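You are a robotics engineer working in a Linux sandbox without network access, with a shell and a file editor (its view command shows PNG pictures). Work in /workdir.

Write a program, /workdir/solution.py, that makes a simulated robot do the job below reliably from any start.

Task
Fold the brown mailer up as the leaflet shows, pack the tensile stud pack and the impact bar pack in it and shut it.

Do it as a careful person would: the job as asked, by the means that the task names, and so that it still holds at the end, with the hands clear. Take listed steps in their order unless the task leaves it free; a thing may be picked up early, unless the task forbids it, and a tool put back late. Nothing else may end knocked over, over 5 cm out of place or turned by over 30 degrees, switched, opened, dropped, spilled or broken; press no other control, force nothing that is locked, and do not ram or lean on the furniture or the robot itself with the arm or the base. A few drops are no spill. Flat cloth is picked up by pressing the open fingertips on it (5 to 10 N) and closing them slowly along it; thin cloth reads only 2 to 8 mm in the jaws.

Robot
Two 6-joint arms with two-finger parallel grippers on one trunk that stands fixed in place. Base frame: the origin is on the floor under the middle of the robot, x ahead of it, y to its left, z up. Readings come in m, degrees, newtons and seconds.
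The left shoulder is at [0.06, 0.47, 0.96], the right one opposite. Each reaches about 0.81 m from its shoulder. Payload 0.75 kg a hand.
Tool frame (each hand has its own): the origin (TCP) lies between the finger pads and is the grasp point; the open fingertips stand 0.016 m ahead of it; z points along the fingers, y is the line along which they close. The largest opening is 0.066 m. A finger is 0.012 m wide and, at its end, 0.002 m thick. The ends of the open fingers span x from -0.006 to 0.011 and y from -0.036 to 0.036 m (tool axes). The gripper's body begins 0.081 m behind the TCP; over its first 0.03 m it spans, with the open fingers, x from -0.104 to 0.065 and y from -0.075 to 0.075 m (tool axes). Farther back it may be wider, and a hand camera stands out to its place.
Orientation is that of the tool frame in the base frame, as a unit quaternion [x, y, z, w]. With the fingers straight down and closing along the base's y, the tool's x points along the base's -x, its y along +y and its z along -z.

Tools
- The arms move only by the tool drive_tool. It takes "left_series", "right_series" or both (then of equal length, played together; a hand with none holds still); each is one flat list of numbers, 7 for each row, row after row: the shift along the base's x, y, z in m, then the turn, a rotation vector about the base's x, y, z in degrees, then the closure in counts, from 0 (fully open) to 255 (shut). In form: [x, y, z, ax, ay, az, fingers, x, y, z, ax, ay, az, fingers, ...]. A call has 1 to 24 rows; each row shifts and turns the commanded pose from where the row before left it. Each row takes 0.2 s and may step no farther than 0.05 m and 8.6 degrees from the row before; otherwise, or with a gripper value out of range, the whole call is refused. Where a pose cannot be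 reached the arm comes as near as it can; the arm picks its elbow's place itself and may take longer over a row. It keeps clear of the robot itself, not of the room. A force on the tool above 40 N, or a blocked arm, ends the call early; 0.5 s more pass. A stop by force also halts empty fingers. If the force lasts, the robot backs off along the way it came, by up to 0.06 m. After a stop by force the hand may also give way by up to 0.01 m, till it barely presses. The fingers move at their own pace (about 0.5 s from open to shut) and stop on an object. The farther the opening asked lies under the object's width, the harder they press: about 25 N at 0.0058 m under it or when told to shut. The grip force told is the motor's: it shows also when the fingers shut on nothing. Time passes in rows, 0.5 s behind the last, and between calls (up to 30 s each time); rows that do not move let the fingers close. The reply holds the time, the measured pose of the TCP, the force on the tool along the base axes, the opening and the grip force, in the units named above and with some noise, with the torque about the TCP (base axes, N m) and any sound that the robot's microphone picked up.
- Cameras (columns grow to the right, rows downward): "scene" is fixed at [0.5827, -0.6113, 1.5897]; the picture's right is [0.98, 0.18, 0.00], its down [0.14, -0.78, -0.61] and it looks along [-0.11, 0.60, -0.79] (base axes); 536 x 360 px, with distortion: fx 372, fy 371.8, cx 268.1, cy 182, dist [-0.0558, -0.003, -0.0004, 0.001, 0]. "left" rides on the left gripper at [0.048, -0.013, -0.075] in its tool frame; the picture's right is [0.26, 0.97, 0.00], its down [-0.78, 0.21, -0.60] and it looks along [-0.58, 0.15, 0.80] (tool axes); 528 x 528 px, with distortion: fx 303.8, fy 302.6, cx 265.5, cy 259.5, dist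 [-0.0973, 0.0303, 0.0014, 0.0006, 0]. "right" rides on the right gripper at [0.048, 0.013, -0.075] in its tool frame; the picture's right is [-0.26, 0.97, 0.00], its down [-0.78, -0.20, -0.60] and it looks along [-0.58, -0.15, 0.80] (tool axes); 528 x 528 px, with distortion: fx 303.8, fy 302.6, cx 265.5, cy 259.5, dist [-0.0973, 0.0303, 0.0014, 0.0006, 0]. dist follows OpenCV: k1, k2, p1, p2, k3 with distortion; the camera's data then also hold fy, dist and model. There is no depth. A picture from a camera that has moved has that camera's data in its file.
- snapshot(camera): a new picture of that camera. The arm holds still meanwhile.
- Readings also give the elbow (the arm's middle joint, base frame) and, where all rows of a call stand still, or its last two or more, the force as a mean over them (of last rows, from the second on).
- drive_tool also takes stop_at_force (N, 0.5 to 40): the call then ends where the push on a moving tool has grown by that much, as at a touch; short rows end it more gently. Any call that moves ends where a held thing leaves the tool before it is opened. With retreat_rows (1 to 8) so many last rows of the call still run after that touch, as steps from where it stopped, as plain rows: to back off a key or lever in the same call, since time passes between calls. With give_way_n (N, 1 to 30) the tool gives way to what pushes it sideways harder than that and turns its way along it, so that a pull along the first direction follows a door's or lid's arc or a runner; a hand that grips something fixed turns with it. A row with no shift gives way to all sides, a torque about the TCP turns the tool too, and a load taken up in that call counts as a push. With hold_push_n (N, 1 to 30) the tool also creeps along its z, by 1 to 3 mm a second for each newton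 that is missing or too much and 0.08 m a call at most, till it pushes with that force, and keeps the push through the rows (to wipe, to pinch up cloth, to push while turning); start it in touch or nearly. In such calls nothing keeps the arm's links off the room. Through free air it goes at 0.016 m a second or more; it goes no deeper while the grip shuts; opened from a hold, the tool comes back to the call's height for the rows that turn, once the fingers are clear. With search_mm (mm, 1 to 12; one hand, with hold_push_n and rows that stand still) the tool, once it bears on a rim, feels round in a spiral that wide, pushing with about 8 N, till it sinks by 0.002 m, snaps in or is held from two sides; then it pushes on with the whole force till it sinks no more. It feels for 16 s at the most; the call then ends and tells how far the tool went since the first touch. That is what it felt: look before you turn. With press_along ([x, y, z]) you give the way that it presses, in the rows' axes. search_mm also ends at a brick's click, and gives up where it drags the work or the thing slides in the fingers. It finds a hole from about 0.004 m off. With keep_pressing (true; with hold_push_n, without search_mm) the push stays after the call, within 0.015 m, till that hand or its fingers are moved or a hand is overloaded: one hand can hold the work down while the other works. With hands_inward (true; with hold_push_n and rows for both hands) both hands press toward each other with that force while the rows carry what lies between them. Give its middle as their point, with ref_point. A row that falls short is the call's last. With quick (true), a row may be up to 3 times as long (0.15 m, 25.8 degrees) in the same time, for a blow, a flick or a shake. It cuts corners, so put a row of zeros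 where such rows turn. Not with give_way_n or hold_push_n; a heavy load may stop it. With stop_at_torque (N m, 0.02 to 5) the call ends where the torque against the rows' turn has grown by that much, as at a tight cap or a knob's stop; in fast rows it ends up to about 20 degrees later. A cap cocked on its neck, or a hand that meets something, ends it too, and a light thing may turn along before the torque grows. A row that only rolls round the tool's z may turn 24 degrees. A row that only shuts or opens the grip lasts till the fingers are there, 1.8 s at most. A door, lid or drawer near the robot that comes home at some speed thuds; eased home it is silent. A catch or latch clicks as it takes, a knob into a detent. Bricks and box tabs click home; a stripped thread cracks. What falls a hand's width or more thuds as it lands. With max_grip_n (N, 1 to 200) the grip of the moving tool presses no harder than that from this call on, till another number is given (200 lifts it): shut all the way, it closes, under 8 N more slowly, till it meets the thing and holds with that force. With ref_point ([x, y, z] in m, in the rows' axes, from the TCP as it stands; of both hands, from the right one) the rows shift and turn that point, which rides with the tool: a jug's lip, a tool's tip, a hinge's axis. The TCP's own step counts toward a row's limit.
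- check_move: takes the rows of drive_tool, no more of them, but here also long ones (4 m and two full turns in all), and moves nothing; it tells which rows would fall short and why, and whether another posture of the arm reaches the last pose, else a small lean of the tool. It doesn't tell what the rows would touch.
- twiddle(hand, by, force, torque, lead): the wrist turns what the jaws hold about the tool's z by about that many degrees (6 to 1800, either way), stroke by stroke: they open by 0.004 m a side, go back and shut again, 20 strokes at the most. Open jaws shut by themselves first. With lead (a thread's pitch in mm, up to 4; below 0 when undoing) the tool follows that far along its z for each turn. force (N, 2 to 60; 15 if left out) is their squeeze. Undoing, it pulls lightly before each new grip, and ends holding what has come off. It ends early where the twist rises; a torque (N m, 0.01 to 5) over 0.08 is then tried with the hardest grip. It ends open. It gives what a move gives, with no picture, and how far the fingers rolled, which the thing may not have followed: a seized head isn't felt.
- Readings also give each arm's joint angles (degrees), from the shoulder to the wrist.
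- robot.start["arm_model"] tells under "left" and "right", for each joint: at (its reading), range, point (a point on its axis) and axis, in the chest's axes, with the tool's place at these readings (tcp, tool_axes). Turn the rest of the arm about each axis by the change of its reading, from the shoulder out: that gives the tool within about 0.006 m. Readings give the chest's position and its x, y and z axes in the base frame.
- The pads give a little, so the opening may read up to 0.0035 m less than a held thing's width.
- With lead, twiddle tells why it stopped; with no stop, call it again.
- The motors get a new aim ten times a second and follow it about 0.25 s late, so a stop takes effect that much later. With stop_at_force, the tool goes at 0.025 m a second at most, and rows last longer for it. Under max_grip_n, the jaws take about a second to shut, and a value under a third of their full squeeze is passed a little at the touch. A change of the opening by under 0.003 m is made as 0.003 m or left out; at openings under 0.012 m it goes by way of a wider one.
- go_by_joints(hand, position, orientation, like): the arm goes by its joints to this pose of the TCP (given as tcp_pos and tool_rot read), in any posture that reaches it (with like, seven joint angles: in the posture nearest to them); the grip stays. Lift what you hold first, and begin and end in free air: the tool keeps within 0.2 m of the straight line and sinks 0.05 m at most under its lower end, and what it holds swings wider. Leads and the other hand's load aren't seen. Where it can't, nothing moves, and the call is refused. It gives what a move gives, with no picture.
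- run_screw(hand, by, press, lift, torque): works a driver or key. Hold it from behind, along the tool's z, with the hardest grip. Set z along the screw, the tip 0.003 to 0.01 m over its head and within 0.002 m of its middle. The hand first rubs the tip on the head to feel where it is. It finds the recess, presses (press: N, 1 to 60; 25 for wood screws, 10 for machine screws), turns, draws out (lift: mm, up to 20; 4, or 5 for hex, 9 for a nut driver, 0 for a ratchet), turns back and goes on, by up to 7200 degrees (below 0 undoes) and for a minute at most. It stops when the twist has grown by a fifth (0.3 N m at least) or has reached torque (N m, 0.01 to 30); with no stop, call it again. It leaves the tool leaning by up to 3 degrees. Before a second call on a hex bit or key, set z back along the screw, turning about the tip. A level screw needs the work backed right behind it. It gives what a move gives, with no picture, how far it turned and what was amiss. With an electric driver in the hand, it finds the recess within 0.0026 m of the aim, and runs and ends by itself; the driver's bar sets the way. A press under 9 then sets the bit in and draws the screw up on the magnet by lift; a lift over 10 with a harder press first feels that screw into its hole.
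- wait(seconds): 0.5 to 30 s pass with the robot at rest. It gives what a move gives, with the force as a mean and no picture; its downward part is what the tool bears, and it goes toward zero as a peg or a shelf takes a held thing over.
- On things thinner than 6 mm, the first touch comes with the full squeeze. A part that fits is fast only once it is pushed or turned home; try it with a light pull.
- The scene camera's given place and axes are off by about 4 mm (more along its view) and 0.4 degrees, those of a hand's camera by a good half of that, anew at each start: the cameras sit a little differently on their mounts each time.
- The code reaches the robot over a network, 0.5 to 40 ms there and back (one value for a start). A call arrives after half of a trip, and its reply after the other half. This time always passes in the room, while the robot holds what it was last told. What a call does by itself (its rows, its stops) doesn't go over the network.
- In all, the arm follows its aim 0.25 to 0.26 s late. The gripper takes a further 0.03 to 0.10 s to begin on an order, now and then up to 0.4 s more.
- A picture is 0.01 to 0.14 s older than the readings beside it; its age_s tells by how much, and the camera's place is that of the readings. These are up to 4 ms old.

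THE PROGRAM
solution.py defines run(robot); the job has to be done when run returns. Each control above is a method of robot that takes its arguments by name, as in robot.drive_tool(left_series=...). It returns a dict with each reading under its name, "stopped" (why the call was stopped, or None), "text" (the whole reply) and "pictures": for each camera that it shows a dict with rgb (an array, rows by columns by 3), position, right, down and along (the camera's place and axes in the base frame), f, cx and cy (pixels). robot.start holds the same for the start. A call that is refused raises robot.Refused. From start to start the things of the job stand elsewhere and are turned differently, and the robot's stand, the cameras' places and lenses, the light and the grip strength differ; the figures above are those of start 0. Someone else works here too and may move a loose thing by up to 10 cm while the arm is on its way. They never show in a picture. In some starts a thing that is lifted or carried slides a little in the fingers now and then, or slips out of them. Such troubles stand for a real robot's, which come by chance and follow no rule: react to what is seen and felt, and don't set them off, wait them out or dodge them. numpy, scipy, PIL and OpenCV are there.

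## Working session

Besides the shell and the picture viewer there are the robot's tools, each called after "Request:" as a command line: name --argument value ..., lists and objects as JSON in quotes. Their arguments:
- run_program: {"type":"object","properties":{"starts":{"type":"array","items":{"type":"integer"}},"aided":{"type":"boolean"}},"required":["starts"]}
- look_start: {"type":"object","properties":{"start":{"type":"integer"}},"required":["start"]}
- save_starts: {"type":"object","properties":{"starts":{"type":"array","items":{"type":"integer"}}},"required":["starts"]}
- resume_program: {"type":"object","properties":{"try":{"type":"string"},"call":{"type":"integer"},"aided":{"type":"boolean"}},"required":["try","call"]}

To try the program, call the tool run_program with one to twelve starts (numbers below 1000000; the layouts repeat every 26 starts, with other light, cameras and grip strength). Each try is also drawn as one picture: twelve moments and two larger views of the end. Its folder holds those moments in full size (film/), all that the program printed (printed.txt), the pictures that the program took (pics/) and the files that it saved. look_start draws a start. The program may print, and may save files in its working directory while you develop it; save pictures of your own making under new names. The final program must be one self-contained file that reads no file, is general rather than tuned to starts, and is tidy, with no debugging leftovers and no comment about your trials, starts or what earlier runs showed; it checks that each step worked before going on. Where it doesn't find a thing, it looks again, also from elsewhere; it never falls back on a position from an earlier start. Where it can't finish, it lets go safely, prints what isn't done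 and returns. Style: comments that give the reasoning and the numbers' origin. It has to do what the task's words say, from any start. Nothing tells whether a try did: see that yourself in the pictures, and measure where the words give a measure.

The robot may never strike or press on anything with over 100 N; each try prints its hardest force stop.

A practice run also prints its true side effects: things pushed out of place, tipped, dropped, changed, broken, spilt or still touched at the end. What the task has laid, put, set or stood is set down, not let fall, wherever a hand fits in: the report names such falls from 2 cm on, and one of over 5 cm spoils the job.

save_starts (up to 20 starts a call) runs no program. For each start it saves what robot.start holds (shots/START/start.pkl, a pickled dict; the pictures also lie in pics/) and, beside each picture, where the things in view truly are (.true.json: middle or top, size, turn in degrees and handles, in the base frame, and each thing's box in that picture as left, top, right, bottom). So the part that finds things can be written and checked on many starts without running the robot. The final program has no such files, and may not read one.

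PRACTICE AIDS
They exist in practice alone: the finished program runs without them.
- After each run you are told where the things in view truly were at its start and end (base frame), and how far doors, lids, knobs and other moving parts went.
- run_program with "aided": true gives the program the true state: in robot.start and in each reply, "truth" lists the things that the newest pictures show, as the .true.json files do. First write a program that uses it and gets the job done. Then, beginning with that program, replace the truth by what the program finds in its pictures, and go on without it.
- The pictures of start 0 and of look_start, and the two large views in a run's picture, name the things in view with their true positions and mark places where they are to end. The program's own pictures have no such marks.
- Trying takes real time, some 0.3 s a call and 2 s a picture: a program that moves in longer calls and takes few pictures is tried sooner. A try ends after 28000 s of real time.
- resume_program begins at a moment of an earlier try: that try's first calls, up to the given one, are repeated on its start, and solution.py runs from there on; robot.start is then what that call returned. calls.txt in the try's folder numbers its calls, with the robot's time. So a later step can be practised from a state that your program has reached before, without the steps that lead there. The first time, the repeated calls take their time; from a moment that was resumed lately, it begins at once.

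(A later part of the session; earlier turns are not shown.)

```bash
cd /workdir; cat dev/see.py dev/look.py
```

```text
def border(poly,step,hole=False):
    """points along a polygon's sides, and their outward normals"""
    poly=np.asarray(poly,float); sg=np.sign(cv2.contourArea(poly.astype(np.float32),True))*(-1 if hole else 1); out=[]
    for a,b in zip(poly,np.roll(poly,-1,0)):
        t=unit(b-a); k=max(1,round(np.linalg.norm(b-a)/step)); out+=[(*(a+(b-a)*(i+.5)/k),0,sg*t[1],-sg*t[0],0) for i in range(k)]
    return np.array(out)
def blank_outline():
    E=[np.c_[e,np.full(len(e),i)] for i,p in enumerate(PANELS.values()) for e in[border(p['poly'],5)]]+[np.c_[e,np.zeros(len(e))] for p in SLOTS for e in[border(p,5,True)]]; E=np.vstack(E)
    E=E[~((abs(E[:,0])>221)&(abs(abs(E[:,1])-32.5)<15))]; return E[:,:3],E[:,3:6],E[:,6].astype(int)
OUTLINE=blank_outline(); SHEET=np.full((700,700),-1,np.int32)
for i_,p_ in [*enumerate(p['poly'] for p in PANELS.values()),*((-1,p) for p in SLOTS)]: cv2.fillPoly(SHEET,[np.round(p_+350).astype(np.int32)],i_)
def lineage(n): return [] if n=='base' else [n]+lineage(PANELS[n]['parent'])
MOVES=np.array([[h in lineage(n) for h in HINGES] for n in NAMES])
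def first_hit(T,eye,D):
    """the nearest panel along each ray, and the multiple of D at which it is met"""
    o=np.einsum('pji,pj->pi',T[:,:3,:3],eye-T[:,:3,3]); d=D@T[:,:3,:3]; t=-o[:,2:]/np.where(abs(d[...,2])<1e-9,1e-9,d[...,2]); uv=np.clip(o[:,None,:2]+t[...,None]*d[...,:2]+350.5,0,699).astype(int)
    t=np.where((t>0)&(SHEET[uv[...,1],uv[...,0]]==np.arange(len(T))[:,None]),t,np.inf); return t.argmin(0),t.min(0)
def finger_mask(cam,mount,w):
    """the pixels that the hand's own fingers leave free"""
    m=np.ones((528,528),np.uint8); E=np.array([(x,y,z) for z,xs,t in((17,(-1,10.5),3),(-12,(-13,16),14),(-48,(-28,24),28),(-75,(-28,24),28)) for x in xs for y in(-1,t)])
    P=(E[:,None,None]+(E-E[:,None])[:,:,None]*np.linspace(0,1,9)[:,None]).reshape(-1,3)+EY*w/2
    for sy in(1,-1):
        Q=ap(inv(mount),P*(1,sy,1)); Q=Q[Q[:,2]>.5*np.hypot(Q[:,0],Q[:,1])]; cv2.fillConvexPoly(m,cv2.convexHull(cam.px(ap(cam.T,Q)).astype(np.int32)),0)
    return cv2.erode(m,np.ones((15,15),np.uint8))
def hue_of(C,tint): return C@tint/(C.mean(-1)+8)
class Outline:
    def likeness(s,inside,outside): return (hue_of(inside,s.tint)-hue_of(outside,s.tint))/s.contrast
class Shape(Outline):
    """a flat rectangle that stands out by its tint, a mix of red, green and blue that is higher inside than outside"""
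    hinges=()
    def __init__(s,size,tint,contrast,T=np.eye(4),lift=0.):
        E=border(np.array([(-1,-1),(1,-1),(1,1),(-1,1)])*size[:2]/2,max(2.5,size[1]/20)); s.P=E[:,:3]+EZ*lift; s.N=E[:,3:]; s.T=T; s.tint=np.array(tint,np.float32); s.contrast=contrast; s.ang={}
    def edges(s,cam,only=None): return ap(s.T,s.P),s.N@s.T[:3,:3].T,np.ones(len(s.P),bool),np.zeros((len(s.P),0,3))
class Label(Shape):
    """a pack's white label on its coloured top"""
    def likeness(s,inside,outside): return np.minimum(np.log((inside.min(-1)+8)/(outside.min(-1)+8))/.5,-hue_of(outside,s.tint)/.3)
class Mailer(Outline):
    hinges=HINGES; tint=np.array([1,-.5,-.5],np.float32); contrast=.16; hidden=()
    def __init__(s,T,ang): s.T=T; s.ang=ang
    def edges(s,cam,only=None):
        """the visible panel edges: points, outward directions square to the line of sight, whether they are on the silhouette, and their motion per degree of each hinge"""
        T=np.array(list(panel_poses(s.T,s.ang).values())); P,N,k=OUTLINE; eye=cam.T[:3,3]
        i=MOVES[k,HINGES.index(only)] if only else ~MOVES[:,[HINGES.index(n) for n in s.hidden]].any(1)[k]; P,N,k=P[i],N[i],k[i]
        R=T[k,:3,:3]; P=np.einsum('nij,nj->ni',R,P)+T[k,:3,3]; N=np.einsum('nij,nj->ni',R,N); up=R[:,:,2]; D=P-eye; far=np.linalg.norm(D,axis=1); out=np.cross(np.cross(N,up),D); out/=np.linalg.norm(out,axis=1)[:,None]+1e-9
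        out*=np.sign((out*N).sum(1))[:,None]; gap=np.maximum(3,2.5*far/cam.K[0,0])[:,None]; (a,ta),(c,tc)=first_hit(T,eye,D-out*gap),first_hit(T,eye,D+out*gap); rim=np.isinf(tc)
        alike=abs((T[c,:3,2]*up).sum(1))>.94; ok=(a==k)&np.isfinite(ta)&(rim|(((tc-1)*far>-6)&~(alike&((tc-1)*far<12))))
        P=P+up*np.sign((out*up).sum(1))[:,None]*THICK/2; axis=np.einsum('hij,hj->hi',T[1:,:3,:3],[PANELS[h]['axis'] for h in HINGES]); at=np.array([ap(t,PANELS[h]['at']) for t,h in zip(T[1:],HINGES)])
        return P[ok],out[ok],rim[ok],np.cross(axis,P[ok,None]-at)*np.radians(MOVES[k[ok]][...,None]*1.)
def smooth(cam):
    if not hasattr(cam,'soft'): cam.soft=cv2.GaussianBlur(cam.rgb.astype(np.float32),(0,0),.7)
    return cam.soft
def in_view(cam,P):
    u=cam.px(P); ok=(u>4).all(-1)&(u<np.array(cam.size)-5).all(-1)&((P-cam.T[:3,3])@cam.T[:3,2]>20)&(P[...,0]>165)
    if cam.free is not None: v=np.clip(u,0,527).astype(int); ok&=cam.free[v[...,1],v[...,0]]>0
    return ok
def sights(shape,cam,only=None):
    """the edges that the camera sees: where, which way is outward in the picture, and pixels outward for each mm of motion"""
    P,N,rim,J=shape.edges(cam,only); ok=in_view(cam,P)
    if len(cam.arms):
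        D=P-cam.T[:3,3]; far=np.linalg.norm(D,axis=1)[:,None]; C=cam.arms[:,:3]-cam.T[:3,3]; t=D@C.T/far; ok&=~((t>0)&(t<far)&((C*C).sum(1)-t*t<cam.arms[:,3]**2)).any(1)
    P,N,rim,J=P[ok],N[ok],rim[ok],J[ok]
    if not len(P): return None
    u=cam.px(P); G=np.stack([cam.px(P+e)-u for e in np.eye(3)],1); along=np.cross(N,shape.T[:3,2] if not shape.hinges else P-cam.T[:3,3]); t=np.einsum('ni,nij->nj',along,G); n=t[:,::-1]*(1,-1)/(np.linalg.norm(t,axis=1)[:,None]+1e-9)
    n*=np.sign(np.einsum('ni,nij,nj->n',N,G,n))[:,None]; g=np.einsum('nij,nj->ni',G,n)
    return dict(u=u,n=n,rim=rim,J=np.c_[g,np.radians(np.cross(P-shape.T[:3,3],g)),np.einsum('nhi,ni->nh',J,g)])
def profiles(shape,cam,span,only=None):
    """looks across each edge, span pixels either way: how much like an edge each place is (0 to 1), and how steep"""
    m=sights(shape,cam,only)
    if m is None: return None
    rim=m['rim'][:,None]; o=np.arange(-span-2.5,span+2.51,.5); C=samp(smooth(cam),m['u'][:,None]+o[:,None]*m['n'][:,None]); L=C.mean(2)+8; tint=C@shape.tint; hue=tint/L
    like=np.where(rim,(hue[:,:-10]-hue[:,10:])/shape.contrast,abs(np.log(L[:,1:-9]/L[:,9:-1]))/.2*(np.minimum(hue[:,:-10],hue[:,10:])>.08))
    steep=np.where(rim,tint[:,4:-6]-tint[:,6:-4],abs(L[:,4:-6]-L[:,6:-4]))/np.maximum(L[:,:-10],L[:,10:])
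    return dict(m,o=o[5:-5],like=np.clip(like,0,1),steep=steep)
def matches(shape,cam,span):
    m=profiles(shape,cam,span)
    if m is None: return None
    g=m['steep']*(m['like']>.5); k=(g*(1-.5*(m['o']/span)**2)).argmax(1); i=np.arange(len(k)); j=np.clip(k,1,g.shape[1]-2); a,b,c=(m['steep'][i,j+d] for d in(-1,0,1))
    m['d']=m['o'][j]+.5*np.clip((a-c)/(2*(a-2*b+c)-1e-9),-1,1); m['ok']=g[i,k]>0; return m
def refine(shape,cams,sigma,spans,loose={}):
    """moves the shape (sigma: spread of x, y, z and the three turns) and its hinges (loose) onto the edges in the pictures; returns the share of edges met"""
    S=np.r_[sigma,[loose.get(h,1e-3) for h in shape.hinges]]+1e-3; x=np.zeros(len(S)); M=[]
    for span in spans:
        M=[m for m in(matches(shape,c,span) for c in cams) if m]
        if not M: shape.count=shape.seen=0; return 0.
        get=lambda k:np.concatenate([m[k] for m in M]); J,d,ok=get('J'),get('d'),get('ok'); w0=ok*np.where(get('rim'),1,.4)/max(1,span/4)**2/4
        dx=np.zeros(len(S))
        for k in range(6):
            w=w0/(1+((d-J@dx)/max(.6,span/(2+k)))**2); H=(J.T*w)@J+np.diag(S**-2); dx=np.linalg.solve(H,(J.T*w)@d-x/S**2)
        x+=dx; shape.T=pose(rot(dx[3:6])@shape.T[:3,:3],shape.T[:3,3]+dx[:3]); shape.ang.update({h:shape.ang[h]+v for h,v in zip(shape.hinges,dx[6:])})
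    e=d-J@dx; shape.met=ok&(abs(e)<1.5); shape.M=M; shape.cov=np.linalg.inv(H); shape.spread=np.sqrt(np.diag(shape.cov)); rim=get('rim'); shape.count=(shape.met&rim).sum(); shape.seen=rim.sum(); return shape.count/max(rim.sum(),20)
def support(shape,cams,only=None,span=1.):
    M=[m for m in(profiles(shape,c,span,only) for c in cams) if m]
    return sum((np.minimum(m['like'],np.clip(m['steep']/np.where(m['rim'],.035,.04)[:,None],0,1)).max(1)-.4).sum() for m in M)
def scan(shape,cams,hinge,lo,hi,step=2.,spread=25.):
    """tries a hinge through a range of angles and keeps the one that the pictures bear out best"""
    t0=shape.ang[hinge]; A=np.arange(lo,hi+.1,step); S=[]
    for t in A: shape.ang[hinge]=t; S.append(support(shape,cams,hinge)-((t-t0)/spread)**2)
    shape.ang[hinge]=A[np.argmax(S)]; return max(S)
def scores(shape,cam,T,margin,most):
    """how well the shape's silhouette, as the camera sees it now, fits the picture at each of the poses T"""
    P,N,rim,_=shape.edges(cam); i=np.where(rim)[0]; i=i[np.linspace(0,len(i)-1,min(most,len(i))).astype(int)]; Q=ap(inv(shape.T),np.stack([P[i]-N[i]*margin,P[i]+N[i]*margin])); S=[]
    for t in np.array_split(T,len(T)//1500+1):
        W=Q.reshape(-1,3)@np.swapaxes(t[:,:3,:3],1,2)+t[:,None,:3,3]; v=samp(smooth(cam),cam.px(W)).reshape(len(t),2,-1,3); ok=in_view(cam,W).reshape(len(t),2,-1).all(1)
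        S.append((np.clip(shape.likeness(v[:,0],v[:,1]),-.5,1)*ok).mean(1))
    return np.concatenate(S)
def search(shape,cam,X,margin,most=160):
    """tries the shape at each row (x, y, yaw) of X"""
    T=np.tile(shape.T,(len(X),1,1)); T[:,:3,:3]=spin(EZ,X[:,2]); T[:,:2,3]=X[:,:2]; S=scores(shape,cam,T,margin,most); shape.T=T[S.argmax()]; return S.max()
def grid(*R): return np.stack(np.meshgrid(*[np.arange(*r) for r in R]),-1).reshape(-1,len(R)).astype(float)
def flat(xy,yaw=3.): return (xy,xy,0,0,0,yaw)
def flat_blank(T): return Mailer(T.copy(),dict.fromkeys(HINGES,0.))
def near(T,xy,step,turn,dturn): return grid((-xy,xy+.1,step),(-xy,xy+.1,step),(-turn,turn+.1,dturn))+(*T[:2,3],yaw_of(T))
def sight_blank(cam,B):
    """the flat blank as a camera of uncertain aim sees it"""
    turns=grid((-10.5,11,1.5),(-10.5,11,1.5),(-12,13,3)); R=Rot.from_rotvec(turns@cam.T[:3,:3].T,degrees=True).as_matrix(); eye=cam.T[:3,3]
    T=np.tile(B,(len(R),1,1)); T[:,:3,:3]=R@B[:3,:3]; T[:,:3,3]=eye+R@(B[:3,3]-eye); S=scores(flat_blank(B),cam,T,8,140)
    for _ in range(4):
        i=S.argmax(); M=flat_blank(T[i]); M.cam=cam; S[(abs(turns-turns[i])<(3.1,3.1,6.1)).all(1)]=-1
        if refine(M,[cam],(20,20,20,4,4,4),(18,12,9,6,4,3,2,2))>.7 and M.count>60: return M
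SIGMA=np.r_[1,1,1,3,3,3,2.5,2.5,2.5,.25,.25,.25,4,4,3,.35,.35]
def calibrate(arms,views,B,spread=(30,30,10,3)):
    """joint offsets, camera mounts and stands of both arms, and the blank's pose, that agree best with all the views"""
    W=[np.linalg.inv(np.linalg.cholesky(M.cov[:6,:6]+np.diag([.4,.4,.4,.1,.1,.1])**2)) for M in views]; n=len(SIGMA)
    def unpack(x): return {h:(v[:6],pose(rot(v[9:12]),v[6:9])@arms[h].HE,pose(p=v[12:15])@about(SH[h],(*v[15:],0))) for h,v in zip(HANDS,(x[:n],x[n:2*n]))},pose(rot(EZ*x[-1])@B[:3,:3],B[:3,3]+x[-4:-1])
    def misfit(x):
        A,X=unpack(x); out=[]
        for M,w in zip(views,W):
            h=M.cam.name; off,mount,stand=A[h]; T=M.cam.T@inv(stand@arms[h].told.fk(M.cam.q+off)@mount)@X; out.append(w@np.r_[(T-M.T)[:3,3],rv(T[:3,:3]@M.T[:3,:3].T)])
        return np.r_[np.concatenate(out),x/np.r_[SIGMA,SIGMA,spread]]
    x=least_squares(misfit,np.zeros(2*n+4),loss='soft_l1',f_scale=2.).x; return *unpack(x),np.linalg.norm(misfit(x)[:6*len(views)].reshape(-1,6),axis=1)
VIEWS=all_orientations(66,11,30); USE_TRUTH=True; RECORD=True
def view_poses(b,h,target,far,floor=80,avoid=None):
    """tool poses from which the camera sees the target in the part of its picture that the fingers leave free, with joint angles and cost"""
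    a=b.A[h]; T=np.concatenate([At(target,VIEWS,pt=ap(a.HE,unit((0,-.3,1))*d)).T for d in far]); T=T[T[:,2,3]>b.B0[2,3]+floor]
    m,q,k=margins(b,h,T,66,card(b.B0,b.ang),avoid=avoid,keep=np.zeros(len(T))); m['body']=np.minimum(m['body'],m['finger'])-20; return T[k],q,penalty(m)
def view_cost(b,cam,focus):
    """how uncertain this view leaves the mailer's pose and the hinges in focus"""
    m=sights(Mailer(b.B0,b.ang),cam)
    if m is None: return 99.
    J=m['J'][:,[0,1,5]+[6+HINGES.index(n) for n in focus]]; var=np.diag(np.linalg.inv((J.T*np.where(m['rim'],1,.2)/9)@J+np.eye(J.shape[1])/25)); return np.log1p(var/np.r_[.3,.3,.05,[.5]*len(focus)])@np.r_[1,1,1,[3]*len(focus)]
def home(b,h,focus=()):
    """the hand waits on its own side, jaws open, looking at the mailer"""
    a=b.A[h]; T,q,c=view_poses(b,h,ap(b.B0,(0,25,35)),(300,370),110); c=c+np.linalg.norm(T[:,:3,3]-PARK[h][:3,3],axis=1)/40+(abs(q-a.qd)*[1,1,1,1,1,.7]).max(1)/50; eyes=(T@a.HE)[:,:3,3]; picks=[]; left=c.copy()
    for _ in range(12):
        i=left.argmin(); picks.append((c[i]+view_cost(b,b.eye(h,T[i]),focus),i)); left[np.linalg.norm(eyes-eyes[i],axis=1)<50]+=3; left[i]=np.inf
    travel(b,h,T[min(picks)[1]],66)
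def track(M,cams,ranges={},loose={},slack=10):
    """fits the mailer to the pictures; the hinges in ranges may be anywhere within theirs"""
    M.hidden=list(ranges); refine(M,cams,flat(slack,slack/3),(9,6,4,3),loose); M.hidden=[]
    for n in HINGES:
        if n in ranges: scan(M,cams,n,*ranges[n])
    return refine(M,cams,flat(3,1),(4,3,2,2),{**loose,**dict.fromkeys(ranges,5.)})
def glance(b,h):
    """makes sure that the mailer still lies where it was seen"""
    cams=[b.snap(h),b.snap('scene')]; M=Mailer(b.B0.copy(),dict(b.ang)); share=refine(M,cams,flat(4,1.5),(5,3,2),dict.fromkeys(HINGES,1.)); D=inv(b.B0)@M.T
    log(b.n,'glance %.2f'%share,M.count,M.seen,D[:2,3].round(1),round(yaw_of(D),1)); need(M.seen<40 or (share>.3 and np.linalg.norm(D[:2,3])<5 and abs(yaw_of(D))<2.5))
def look(b,hands=HANDS,move=True,slack=10,**ranges):
    if move:
        for h in hands: home(b,h,list(ranges))
    b.take(b.r.wait(seconds=.5)); cams=[b.snap(c) for c in(*hands,'scene')]; M=Mailer(b.B0.copy(),dict(b.ang))
    loose={n:2. for n in HINGES if not(n[-1] in b.latched and n[:4]!='wing')}
    if RECORD: dump((cams,b.B0,b.ang,ranges,loose,slack,b.truth and b.B(),b.true),f'look_{b.n}.pkl')
    if slack>10: search(M,cams[-1],near(M.T,slack,6,slack*.6,3),6)
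    share=track(M,cams,ranges,loose)
    if share<.35:
        log('lost',round(share,2)); M=Mailer(b.B0.copy(),dict(b.ang)); search(M,cams[-1],near(M.T,130,8,48,4),7); share=track(M,cams,ranges,loose)
    if b.truth: D=inv(b.B())@M.T; log(b.n,'look %.2f'%share,M.count,'err',D[:2,3].round(1),round(yaw_of(D),1),{n:(round(b.true[n]),round(M.ang[n]-b.true[n])) for n in HINGES if n in ranges or abs(M.ang[n]-b.true[n])>2})
    else: log(b.n,'look %.2f'%share,M.count,M.T[:2,3].round(1),round(yaw_of(M.T),1),{n:round(M.ang[n]) for n in HINGES if n in ranges or abs(M.ang[n]-b.ang[n])>2})
    if b.truth and USE_TRUTH:
        bad=[n for n in HINGES if abs(M.ang[n]-b.true[n])>7 and not(n[-1] in b.latched and n[:4]!='wing')]; far=np.linalg.norm(D[:2,3])>4 or abs(yaw_of(D))>2
        if bad or far: log('RESCUE',bad,far)
        b.ang={**M.ang,**{n:b.true[n] for n in bad}}; b.B0=b.B() if far else M.T
    else: b.B0,b.ang=M.T,M.ang
def find_blank(cam,z):
    M=flat_blank(pose(rot(-45*EZ),(330,100,z))); score=search(M,cam,grid((190,480,11),(-60,330,11),(-130,50,4)),9); return M.T if score>.4 and refine(M,[cam],flat(20),(5,3,2,2))>.4 else None
def find_surroundings(b,cam):
    z=b.B0[2,3]; mat=Shape(V(400,400),(-.5,1,-.5),.12,pose(p=(0,0,z-1.4))); search(mat,cam,near(b.B0,200,10,0,1)*[1,1,0]+[0,0,-45],9,80); search(mat,cam,near(mat.T,20,5,15,3),7,80); refine(mat,[cam],flat(20),(4,3,2))
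    board=Shape(V(150,200),(1,-.5,-.5),.16,pose(p=(0,0,z+6.6))); X=grid((350,830,9),(-420,170,9),(0,180,6)); score=search(board,cam,X[ap(inv(mat.T),X*[1,1,0])[:,0]>220],8,60); refine(board,[cam],flat(20),(4,3,2))
    surroundings(b,mat.T,board.T@pose(p=EZ*4)); log('mat',mat.T[:2,3].round(),round(yaw_of(mat.T)),'board %.2f'%score,board.T[:2,3].round(),round(yaw_of(board.T)))
def calibration_views(b,h,n=9):
    """views that differ as much as they can in the joints' angles, in a handy order"""
    T,q,c=view_poses(b,h,ap(b.B0,(-30 if h=='left' else 30,30,0)),(200,260,320),65); c=c+(over(abs(q[:,3]),0,100)+over(q[:,2],0,138)+over(q[:,1],-12,99))/3; D=(T@b.A[h].HE)[:,:3,3]-b.B0[:3,3]; c=c+over(D[:,2]/np.linalg.norm(D,axis=1),.45,1)*50+over(T[:,0,3],190,999)/5; ok=c<c.min()+3; T,q=T[ok],q[ok]; u=q/[25,20,25,40,30,80]; gap=np.linalg.norm(u-u.mean(0),axis=1); picks=[]
    while len(picks)<n and gap.max()>0:
        i=gap.argmax(); m=sights(flat_blank(b.B0),b.eye(h,T[i])); d=np.linalg.norm(u-u[i],axis=1)
        if m and len(m['u'])>130: picks.append(i); gap=np.minimum(gap,d)
        else: gap[d<.4]=0
    at=b.A[h].qd
    while picks: i=min(picks,key=lambda i:abs(q[i]-at).max()); picks.remove(i); at=q[i]; yield T[i]
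def survey(b):
    b.B0=place(330,100,-45); b.sync('left'); b.sync('right'); b.go(**PARK)
    for attempt in range(3):
        cam=b.snap('scene'); B=find_blank(cam,b.B0[2,3]); need(B is not None); b.B0=B; find_surroundings(b,cam); views=[]
        for h in HANDS:
            for T in calibration_views(b,h):
                try: travel(b,h,T,66,60)
                except Stop: continue
                b.take(b.r.wait(seconds=.5)); M=sight_blank(b.snap(h),B)
                if M: views.append(M)
            travel(b,h,PARK[h],66,60)
        cam=b.snap('scene'); M=flat_blank(B); share=refine(M,[cam],flat(3,1),(3,2)); log('views',len(views),'unmoved %.2f'%share,(M.T-B)[:2,3])
        if share>.4 and np.linalg.norm((M.T-B)[:2,3])<3 and all(sum(v.cam.name==h for v in views)>5 for h in HANDS): break
    else: raise Stop()
    known=False; fit,X,e=calibrate(b.A,views,b.B(),(.1,.1,.1,.05)) if known else calibrate(b.A,views,B)
    if e.max()>6: fit,X,e=calibrate(b.A,[v for v,x in zip(views,e) if x<6],X,*[(.1,.1,.1,.05)]*bool(known))
    log('cal',np.sort(e)[[len(e)//2,-2,-1]].round(1),X[:3,3].round(1),round(yaw_of(X),1),b.truth and (X-b.B())[:3,3].round(1))
    if RECORD: dump((views,b.A,B,b.truth and b.B()),'cal.pkl')
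    for h,a in b.A.items(): a.off,a.HE,stand=fit[h]; a.ch=a.told.moved(stand); log('  ',h,a.off.round(1),(ap(stand,SH[h])-SH[h]).round(1),rv(stand[:3,:3]).round(1))
    b.B0=X; refine(M,[cam],(10,10,10,.4,.4,1),(3,2,2)); b.scene=X@inv(M.T)@b.scene; cam.T=b.scene@cam.T0; find_surroundings(b,cam)
```

```bash
cd /workdir; cat dev/packs.py dev/job.py dev/e50.py
```

```text
KINDS={'tensile stud pack':(V(110,42,17),V(98.5,30.7),(1,-1,0)),'impact bar pack':(V(62,48,17),V(55.8,35.3),(1,0,-1))}; PADS=V(4.5,0,11)
class Pack:
    packed=handy=False; moves=0
    def __init__(s,name,T): s.name=name; s.size=KINDS[name][0]; s.T=T; s.seen=False
    def near_end(s):
        """the pack as it is grasped off its middle, towards the robot"""
        c=copy.copy(s); d=min(s.size[0]/2-16,20); c.T=s.T@pose(p=-EX*d*np.sign(s.T[:3,0]@(s.T[:3,3]-SH['right']))); c.size=s.size+EX*2*d; return c
    def label(s,T=None): return Label(*KINDS[s.name][1:],.3,(s.T if T is None else T).copy(),8.5)
    @property
    def points(s): return np.stack(np.meshgrid(*[np.linspace(-d/2,d/2,int(d/9)+2) for d in s.size]),-1).reshape(-1,3)
    @property
    def cloud(s): return ap(s.T,s.points)
    @property
    def solid(s): return s.T,s.size/2
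def yaw_of(T): return np.degrees(np.arctan2(T[1,0],T[0,0]))
def wrap(a,span=360): return (a+span/2)%span-span/2
LEANS=range(-50,51,5)
def grasp_turn(l,t,f): return rot(EX*t)@rot(EY*l)@frame(-EZ,EY*f)
def standing(b): return [b.things['leaflet']]
def lying(b): return [b.things['board']]+[P.solid for P in b.packs if P.seen and not P.packed]
def carry_way(b,pack,goal,via,high):
    """pick the pack, carry it level at the height high by way of via, and set it on goal; poses are in the base frame"""
    d=wrap(yaw_of(goal)-yaw_of(pack.T),180); C=[((l,t,f),d+k) for l in LEANS for t in(-8,-4,0,4,8) for f in(1,-1) for k in(-180,0,180) if abs(d+k)<200]; w=pack.size[1]
    A=rot(EZ*yaw_of(pack.T)); R0=np.array([A@grasp_turn(*g) for g,_ in C]); R1=np.array([A@grasp_turn(g[0],0,g[2]) for g,_ in C]); turn=np.array([t for _,t in C])
    l,t=np.array([g[:2] for g,_ in C]).T; cost=(l/25)**2+(t/4)**2+(turn/150)**2
    def at(p,R,w,**k): return At(p,R,w,PADS,B=I4,things=standing(b),**k)
    p=pack.T[:3,3]+np.outer(abs(t)/8,EZ*1.5)-EZ*.5; q=goal[:3,3]-EZ*.5; up=lambda p,z:p*[1,1,0]+EZ*z; R2=spin(EZ,turn)@R1
    S=[at(p,R0,66,back=75),at(p,R0,66,back=30),at(p,R0,66,cost=cost),at(p+EZ*min(25,high-pack.T[2,3]),R0,w)]
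    S+=[at(up(p+(via-p)*u,high),spin(EZ,turn*max(u-.2,0)/.8)@R1,w) for u in(.2,.4,.6,.8,1)]
    return S+[at(up(q,high),R2,w),at(q+EZ*8,R2,w),at(q,R2,w+7),at(q+EZ*24,R2,w+7)]
def overhang(R,n,depth):
    """how far shut fingers, their lowest corner depth under an edge, reach along -n from their tip at the height of that edge"""
    C=R@(CORNERS-TIP).T; D=R@np.array([(u,v,-1) for u in(-.42,.27) for v in(-.39,.39)]).T; low=C[:,2].min(1); rise=(low+depth)[:,None]-C[:,2]
    return np.where(rise>0,-np.minimum(n@C,n@C+(n@D)*rise/np.maximum(D[:,2],.15)),-99).max(1),low
class Nudge:
    """a push on one side of a pack near a corner; it turns the pack about a point beyond its middle"""
    def __init__(s,pack,k,side,end,angle):
        s.pack=pack; s.angle=angle; p=pack.T[:3,3]; s.n=pack.T[:3,k]*side; u=pack.T[:3,1-k]*end; arm=pack.size[1-k]/2-11; radius=.5*np.hypot(*pack.size[:2])
        s.point=p+u*arm+s.n*pack.size[k]/2+EZ*pack.size[2]/2; s.centre=p-u*radius**2/arm; s.axis=np.cross(s.n,u)
    def X(s,share=1.): return about(s.centre,s.axis*s.angle*share)
    @property
    def result(s): return s.X()@s.pack.T
    def way(s,b):
        R=ANY[ANY[:,2,2]<-np.cos(np.radians(55))]
        def at(share,gap=0,up=0):
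            X=s.X(share); n=X[:3,:3]@s.n; depth=np.interp(R[:,:,2]@n,(.4,.8),(10,5)); out,low=overhang(R,n,depth)
            return At(ap(X,s.point)+np.outer(out+gap,n)+np.outer(up-depth-low,EZ),R,B=I4,things=standing(b),cost=(1+R[:,2,2])*3,f=b.B0[:3,:3].T@(-2*EZ-1.5*n)*(gap==0))
        return [at(0,1,55),at(0,4,16),at(0,4),*[at(u) for u in(0,.25,.5,.75,1)],at(1,3,16),at(1,1,55)]
def grasp_costs(b,p,yaw,things,tilts=(0,)):
    """cost of each lean and flip of the grasp, for packs lying at these places"""
    G=np.array([grasp_turn(l,t,f) for l in LEANS for f in(1,-1) for t in tilts]); R=spin(EZ,np.asarray(yaw,float))[:,None]@G; T=np.tile(I4,(*R.shape[:2],1,1)); T[...,:3,:3]=R; T[...,:3,3]=p[:,None]-R@PADS+EZ*10
    T=T.reshape(-1,4,4); c=np.full(len(T),999.); i=np.where(Reach(b.R.ch)(T)[3]>15)[0]
    if len(i): c[i]=penalty(margins(b,'right',T[i],66,(),(),(),None,things)[0])
    return (c.reshape(len(p),-1,len(tilts))+(np.array(tilts)/4)**2).min(2)+np.repeat((np.array(LEANS)/35)**2,2)
def free_places(b,pack,p,yaw,solids):
    """which of these places have room for the pack, wholly on the board or wholly off it, and its height there"""
    C=pack.points; C=C[C[:,2]>5]; C=C@np.swapaxes(spin(EZ,np.asarray(yaw,float)),1,2)+p[:,None]; tall=lambda T,h:gap_box(C,T,h+EZ*99,0).min(1)
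    on=(abs(ap(inv(b.board),p)[:,:2])<V(75,100)-20).all(1); ok=on|(tall(b.board,V(75,100,0))>8); m=ap(inv(b.mat),p)
    return ok&(m[:,1]>-215)&(m[:,1]<100)&(m[:,0]<560)&np.all([tall(*s)>0 for s in solids],0),np.where(on,756.5,np.where((abs(m[:,:2])<200).all(1),748.5,746.5))
def box_solids(b): return [] if b.ang['back']<60 else [(b.B0,V(100,63,60)),(b.B0@pose(rot(EX*(b.ang['back']+b.ang['lid'])),[0,62,59])@pose(p=[0,86,0]),V(137,86,2))]
def lane(pack):
    """the room that the hand needs where it has to lean far to reach a pack"""
    d=(SH['right']-pack.T[:3,3])*[1,1,0]; far=np.interp(beyond_reach(pack.T),(-50,-20),(0,1)); return pose(frame(EZ,d),pack.T[:3,3]+unit(d)*70*far),V(45,80,0)*far
def as_built(b):
    """the scene as it will be when the packs go in"""
    if len(b.latched)==2: return b
    c=copy.copy(b); c.B0=place(378,51,-85); c.ang={**dict.fromkeys(HINGES,90.),'lid':-20.,'tuck':0.,'wingL':0.,'wingR':0.}; return c
def regrasp_place(b,pack,goal,other):
    """places that the pack can be carried to now, and from which it can later be carried on to its goal"""
    later=as_built(b); p=np.array([(x,y,752.) for x in range(380,641,20) for y in range(-380,-59,20)]); p=p[np.linalg.norm((p-SH['right'])[:,:2],axis=1)<640]; yaw=np.tile(np.arange(0,180,20.),len(p)); p=np.repeat(p,9,0)
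    keep=[(b.B0,V(125,85,0))] if later is b else [(b.B0,V(245,145,0)),(later.B0,V(255,95,0))]; keep.append((later.B0@pose(p=EY*130),V(150,110,0)))
    ok,z=free_places(b,pack,p,yaw,keep+[s for o in other for s in((o.T,o.size/2+V(8,22,0)),lane(o))]); p[:,2]=z; p,yaw=p[ok],yaw[ok]
    if not len(p): return []
    c=np.concatenate([grasp_costs(b,p[i],yaw[i],box_solids(later)) for i in np.array_split(np.arange(len(p)),len(p)//150+1)]); c0=grasp_costs(b,pack.T[None,:3,3],[yaw_of(pack.T)],box_solids(b),(-8,-4,0,4,8))[0]
    both=lambda u:np.minimum((c+u).min(1),(c+u[::-1]).min(1)); total=both(c0)+np.minimum(both(goal),40)+np.linalg.norm(p-pack.T[:3,3],axis=1)/60; out=[]
    while len(out)<6 and total.min()<130:
        i=total.argmin(); out.append(pose(rot(EZ*yaw[i]),p[i])); total[i]=999; total+=3*(abs(yaw-yaw[i])<1)
    return out
def goal_costs(b,pack,goal,other):
    R=np.array([rot(EZ*yaw_of(goal))@grasp_turn(l,0,f) for l in LEANS for f in(1,-1)]); T=At(goal[:3,3],R,pt=PADS).T
    return penalty(margins(b,'right',T,pack.size[1]+7,np.vstack([card(b.B0,b.ang),*[o.cloud for o in other]]),(),(),None,())[0])
def beyond_reach(T):
    """by how much a pack lies too far out to be grasped; the hand reaches farthest where it can lean along the pack"""
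    d=(T[:3,3]-SH['right'])*[1,1,0]; return np.linalg.norm(d)+120*(unit(d)@T[:3,1])**2-728
def best_nudge(b,pack,other):
    options=[]; best=None
    for N in(Nudge(pack,k,side,end,a) for k in(0,1) for side in(1,-1) for end in(1,-1) for a in(12,22,32,45)):
        T=N.result; ok,z=free_places(b,pack,T[None,:3,3],[yaw_of(T)],[(b.B0,V(110,70,0))]); bump=max([0]+[-gap_box(ap(N.X(u),pack.cloud),*o.solid,0).min() for o in other for u in(.5,1)])
        if beyond_reach(T)<beyond_reach(pack.T)-8: options.append((max(beyond_reach(T),-60)+N.angle/4+2*bump+100*(not ok[0] or abs(z[0]-T[2,3])>5),N))
    for c,N in sorted(options,key=lambda o:o[0]):
        if best and c>best[0]: break
        W=plan(b,'right',N.way(b),turn=15,strict=False,avoid=(),extra=[o.cloud for o in other])
        if not best or c+b.last/3<best[0]: best=(c+b.last/3,b.last,N,W,b.low)
    return best and best[1:]
def choose_move(b,pack,goal,other):
    """the next thing to do so that the pack gets to its goal in the box"""
    later=as_built(b); goal=later.B0@goal
    def carrying(b,P,G,via,high,rest):
        W=plan(b,'right',carry_way(b,P,G,via,high),same=True,strict=False,avoid=(),extra=[o.cloud for o in rest]); return b.last,b.low,W
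    def packing(P): return carrying(later,P,goal,ap(later.B0,[190,-20,0]),b.B0[2,3]+85,other)
    def aside(pack,rest,wish,then):
        P=pack.near_end() if beyond_reach(pack.T)>-5 else pack; options=[]
        for G in regrasp_place(b,P,wish-wish.min(),rest):
            c,low,W=carrying(b,P,G,G[:3,3],max(G[2,3],pack.T[2,3])+24,rest)
            if c>80: continue
            moved=copy.copy(pack); moved.T=G; options.append((then(moved),('aside',pack,W,G,c,low)))
            if options[-1][0]<45: break
        return min(options,key=lambda o:o[0],default=(999,None))
    c,low,W=packing(pack); direct=('in',pack,W,goal,c,low)
    if c<(70 if later is b else 45) or (pack.moves>1 and c<100): return direct
    after,move=aside(pack,other,goal_costs(later,pack,goal,other),lambda P:packing(P)[0])
    if after<min(c-10,100): return move
    if c<100: return direct
    push=best_nudge(b,pack,other) if beyond_reach(pack.T)>-60 else None
    if (not push or push[0]>100) and not other[0].packed and other[0].moves<2 and np.linalg.norm((pack.T-other[0].T)[:3,3])<160:
        clear=aside(other[0],[pack],np.zeros(2*len(LEANS)),lambda P:0)[1]
        if clear: return clear
    if push and push[0]<200: return 'nudge',pack,push[2],push[1].result,push[0],push[3]
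    return move or direct
def rest_height(b,p):
    """the height of the middle of a pack that lies flat at p"""
    inside=lambda T,*half:(abs(ap(inv(T),p)[:2])<half).all()
    return b.B0[2,3]+(15.1 if inside(b.board,75,100) else 9.9 if inside(b.B0,92,60) else 7.1 if inside(b.mat,200,200) else 5.1)
def pack_view(b,P):
    a=b.R; T,q,c=view_poses(b,'right',P.T[:3,3],(200,250,300),90); eyes=(T@a.HE)[:,:3,3]; D=eyes-P.T[:3,3]; cams=c+np.linalg.norm(D,axis=1)/40+(np.linalg.norm(D[:,:2],axis=1)/D[:,2])**2*3+abs(q-a.qd).max(1)/50
    travel(b,'right',T[cams.argmin()],66); b.take(b.r.wait(seconds=.5)); return b.snap('right')
def see_pack(b,P,known=True):
    for k in range(not known,3):
        L=P.label()
        if k:
            X=near(b.board,150,4,87,6) if k==1 else grid((230,800,5),(-420,300,5),(0,180,8)); L.T[2,3]=b.B0[2,3]+12; search(L,b.snap('scene'),X,3,24); P.T=L.T
        cam=pack_view(b,P); L=P.label(); search(L,cam,near(L.T,36,3,36,4),2.5,32); L.T[2,3]=rest_height(b,L.T[:3,3]); search(L,cam,near(L.T,12,1.5,6,2),2.5,32); share=refine(L,[cam],(5,5,.5,.3,.3,4),(5,3,2,2))
        if b.truth:
            t=b.truth[P.name]; T=pose(rot(EZ*t['yaw']),np.array(t['centre'])*1000); dump((cam,P.name,T),f'pack_{b.n}.pkl'); log('  see',P.name[:3],k,'%.2f'%share,T[:3,3].round(),t['yaw'],t['tilt'],'err',(L.T-T)[:3,3].round(1),round(wrap(yaw_of(L.T)-t['yaw'],180),1),'in box',ap(inv(b.B()),T[:3,3]).round(),round(wrap(t['yaw']-yaw_of(b.B()),180)))
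            if USE_TRUTH and ((share<.5 and k==2) or (share>.5 and np.linalg.norm((L.T-T)[:3,3])>6)): log('RESCUE pack'); P.T=T; return
        if share>.5: P.T=pose(rot(EZ*yaw_of(L.T)),L.T[:3,3]); return
    raise Stop()
def nudge(b,W):
    R=Hand(b,'right'); R.arrive(W[:2]); R.say('above'); R.follow(W[2:4],v=20); R.say('on'); R.follow(W[4:-2],v=30); R.say('nudged'); R.follow(W[-2:],v=60)
def in_hand(b,P):
    """looks whether the pack is where it should be before or between the fingers, and corrects its pose"""
    cam=b.snap('right'); L=P.label(); share=refine(L,[cam],(4,4,1.5,3,3,3),(25,16,10,6,3,2)); D=L.T-P.T; log('  held %.2f'%share,L.count,round(b.R.w),D[:3,3].round(1),rv(L.T[:3,:3]@P.T[:3,:3].T).round(1),*[('true',(np.array(b.truth[P.name]['centre'])*1000-L.T[:3,3]).round(1),b.truth[P.name]['tilt'])]*bool(b.truth)); dump((cam,P.name,P.T),f'held_{b.n}.pkl')
    if share>.45: P.T=L.T
    return share>.45
def carry(b,P,W):
    R=Hand(b,'right'); R.arrive(W[:2]); T0=P.T; seen=in_hand(b,P); d=(P.T-T0)[:3,3]*[1,1,0]; P.T=pose(p=d)@T0; need(seen and np.linalg.norm(d)<10); X=pose(p=d)
    R.go(X@W[2].T,v=80); b.settle('right'); pinch(b,'right',10); R.say('grip'); need(abs(R.a.w-P.size[1])<5); y=b.R.T[:3,1]*[1,1,0]; P.T=pose(p=y*(y@(b.R.T-P.T)[:3,3]))@P.T; rel=inv(b.R.T)@P.T
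    def check(): P.T=b.R.T@rel; need(abs(R.a.w-P.size[1])<5); in_hand(b,P); return inv(b.R.T)@P.T
    R.go(X@W[3].T,v=60); rel=check(); R.go(*[w.T for w in W[4:10]],v=120); b.settle('right'); R.say('over'); rel=check()
    R.go(W[10].T,v=100); R.go(W[11].T,v=20,hold=1,free=False); R.say('down'); T=b.R.T@rel; P.T=pose(rot(EZ*yaw_of(T)),T[:3,3]); release(b,'right',P.size[1]+7); R.go(W[12].T,v=40)
def push_back(b):
    R=Hand(b,'right'); b.grip('right',255,3); U=ANY[ANY[:,2,2]<-.8]
    S=[At(R.aim,[R.R],pt=R.a.pt)]+[At(p,U,n=EY,cost=(U[:,0,1]*3)**2) for p in((0,-26,36),(0,-31,9),(0,15,9),(0,5,40),(0,0,90))]
    W=R.plan(S,'push',turn=25); R.follow(W[1:3],free=True); R.follow(W[3:4],v=25); R.follow(W[4:],free=True)
def in_box(b,P): p=ap(inv(b.B0),P.cloud); return (abs(p[:,:2])<(93,63)).all() and p[:,2].max()<42
def fetch(b,P,G,o):
    """packs the pack if the mailer is ready for it; before that, only brings it to where it can be taken then"""
    R=Hand(b,'right'); travel(b,'left',PARK['left'])
    for k in range(6):
        see_pack(b,P,P.seen); P.seen=True; P.packed=len(b.latched)==2 and in_box(b,P)
        if P.packed: return
        if not o.packed and (k==0 or kind=='nudge' or Q is o): see_pack(b,o,o.seen); o.seen=True
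        kind,Q,W,T,c,low=choose_move(b,P,G,[o]); log('move',kind,Q.name,round(c),low,T[:3,3].round(),round(yaw_of(T))); need(c<200)
        if kind=='in' and len(b.latched)<2: P.handy=True; return
        if kind=='nudge': nudge(b,W); P.T=T; continue
        carry(b,Q,W); Q.moves+=1
        if kind=='in' and P is b.packs[0]: P.packed=True; push_back(b); P.T=b.B0@pose(p=[0,35,10])
        else: R.go(R.T(R.aim+EZ*70))
def wings(b):
    L,R=Hand(b,'left'),Hand(b,'right'); L.names=R.names=('wingL','wingR','lid','back','tuck')
    def let_go(s,sx): release(b,s.h); p=s.aim-s.R[:,2]*30; s.go(s.T(p),s.T(p+(sx*35,0,10)),s.T(p+(sx*45,0,70)),v=60)
    WL=L.plan(wing_way(b,'L',b.ang['lid']),'wing',avoid=(),same=True); WR=R.plan(wing_way(b,'R',-2),'wing',avoid=(),same=True)
    L.arrive(WL[:2]); glance(b,'right'); L.follow(WL[2:3],80,free=True); b.settle('left'); pinch(b,'left'); L.say('pinched'); L.follow(WL[3:6],v=40); b.ang['lid']=-2; L.say('up',True)
    R.arrive(WR[:3]); pinch(b,'right'); R.say('pinched')
    b.go(left=[w.T for w in WL[6:16]],right=[w.T for w in WR[6:16]],v=40,w=25,free=False); b.ang.update(lid=46,wingL=90,wingR=90); L.dwell(10); let_go(L,-1); L.say('L free',True)
    W=L.plan(lid_way(b,-10,75,(47,54,61,68)),'lid'); L.arrive(W[:2]); L.follow(W[2:3],v=25,hold=2); let_go(R,1); R.say('R free',True)
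    L.follow(W[3:],v=40,hold=2); L.dwell(25); L.say('held',True); b.ang['lid']=52; L.follow(W[-2:0:-1],loaded=False,v=50); L.leave(); look(b,lid=(-10,75),tuck=(-14,14),wingL=(0,96,4),wingR=(0,96,4))
def tuck(b):
    L,R=Hand(b,'left'),Hand(b,'right'); L.names=R.names=('wingL','wingR','lid','back','tuck'); t0=b.ang['tuck']; T=[]
    if t0<35: T=R.plan(tuck_way(b,'R'),'tuck',avoid=(),same=True); b.ang['tuck']=50
    C=R.plan(corner_way(b,1),'corner',avoid=(),same=True); b.ang['tuck']=t0
    S=L.plan(backstop_way(b),'stop',avoid=volume(b,'right',T+C),same=True); L.arrive(S[:2]); glance(b,'right'); L.follow(S[2:],v=20,hold=1); L.say('stop'); b.holder=('left',0)
    if T:
        R.arrive(T[:3]); pinch(b,'right'); R.say('pinched'); R.follow(T[4:10],w=30); R.say('bent',True)
        R.dwell(10); R.follow(T[10:12]); release(b,'right'); b.ang['tuck']=50; R.follow(T[13:],v=60,free=True); R.look(lid=(36,70),tuck=(0,80)); b.mark('creased')
    C=R.plan(corner_way(b,1),'corner',same=True); R.arrive(C[:2])
    R.trace(C[2:],v=30,tag='corner',snap=(3,6,9)); R.dwell(15); R.say('dwelt',True)
    b.ang.update(lid=73,tuck=100); R.leave(); L.leave(); look(b,lid=(40,94),tuck=(20,116,3))
def press_home(b):
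    L=Hand(b,'left'); L.names=('wingL','wingR','lid','back','tuck','front')
    W=L.plan(lid_way(b,0,95,(b.ang['lid'],82,91),4),'lid'); L.arrive(W[:2]); L.follow(W[2:],v=25,hold=2)
    L.to(L.p,f=-EZ*8,hold=3); L.dwell(25); b.ang.update(lid=91,tuck=89); b.pressed=True; L.leave(); look(b,lid=(60,96,1))
STAGES=['loosen','back','front','sides','close']
def position(b,stage):
    for _ in range(4):
        W=choose_pose(b,STAGES[STAGES.index(stage):])
        if not W: break
        log('position',stage,[(*map(round,T[:2,3]),round(yaw_of(T))) for T in W]); (move_box if b.ang['back']>60 else shift)(b,W[0])
def withdraw(b):
    b.holder=None
    for h in HANDS:
        s=Hand(b,h); s.a.qd=s.a.q.copy(); s.a.f=O; b.drive({h:[s.a.send()]})
        if s.a.pinching: release(b,h,min(66,s.a.w+12))
        try: s.leave()
        except (Stop,RuntimeError): log('withdraw',*where())
    look(b,**{n:(b.ang[n]-40,b.ang[n]+40,3) for n in b.busy})
def step(b,name,stage,busy,done,op,tries=4,needed=True):
    tried=False
    for k in range(tries):
        if done(): break
        tried=True; b.mark(name); log('=====',name,k)
        try: b.busy=(); stage and position(b,stage); b.busy=busy; op()
        except (Stop,RuntimeError): log('FAILED',*where()); withdraw(b)
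    tried and log('DONE' if done() else 'GAVE UP',name,{k:round(v) for k,v in (b.true or b.ang).items() if k in busy or k in('front','back','lid')}); need(done() or not needed)
def job(b,last=''):
    A=lambda n:b.ang[n]; eared=lambda:max(A(e+k) for e in('fear','bear') for k in'LR')>40; T,I=b.packs
    steps=[('loosen','loosen',('front',),lambda:A('front')>7,lambda:loosen_front(b)),('back','back',('back','lid'),lambda:A('back')>70 or eared(),lambda:raise_back(b)),('front','front',('front',),lambda:A('front')>72 or eared(),lambda:raise_front(b))]
    steps+=[('ears'+k,'sides',('fear'+k,'bear'+k),lambda k=k:min(A('fear'+k),A('bear'+k))>=75,lambda k=k:fold_ears(b,k)) for k in'RL']+[('side'+k,'sides',Side(k).names,lambda k=k:k in b.latched,lambda k=k:roll_side(b,k)) for k in'RL']
    get={T:lambda:fetch(b,T,pose(p=[0,-5,10]),I),I:lambda:fetch(b,I,pose(rot(EZ*90),[30,-19,10]),T)}
    steps=[('ready '+P.name[:3],None,(),lambda P=P:P.handy or A('back')>30,get[P],2,False) for P in sorted(b.packs,key=lambda P:np.linalg.norm(P.T[:3,3]-SH['right']))]+steps
    steps+=[(P.name[:3],'close',(),lambda P=P:P.packed,get[P]) for P in b.packs]
    steps+=[('wings','close',('lid','wingL','wingR'),lambda:A('lid')>42 and min(A('wingL'),A('wingR'))>60,lambda:(look(b),wings(b))),('tuck','close',('lid','tuck'),lambda:A('tuck')>80,lambda:tuck(b)),('press','close',('lid',),lambda:b.pressed and A('lid')+A('back')>172,lambda:press_home(b))]
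    for s in steps:
        step(b,*s)
        if s[0]==last: break
    b.mark('end')
def begin(robot):
    b=Bot(robot); survey(b); b.packs=[Pack(n,b.board) for n in KINDS]
    for P in b.packs: see_pack(b,P,False); P.seen=True
    look(b); return b
def main(robot):
    b=begin(robot); job(b)
```

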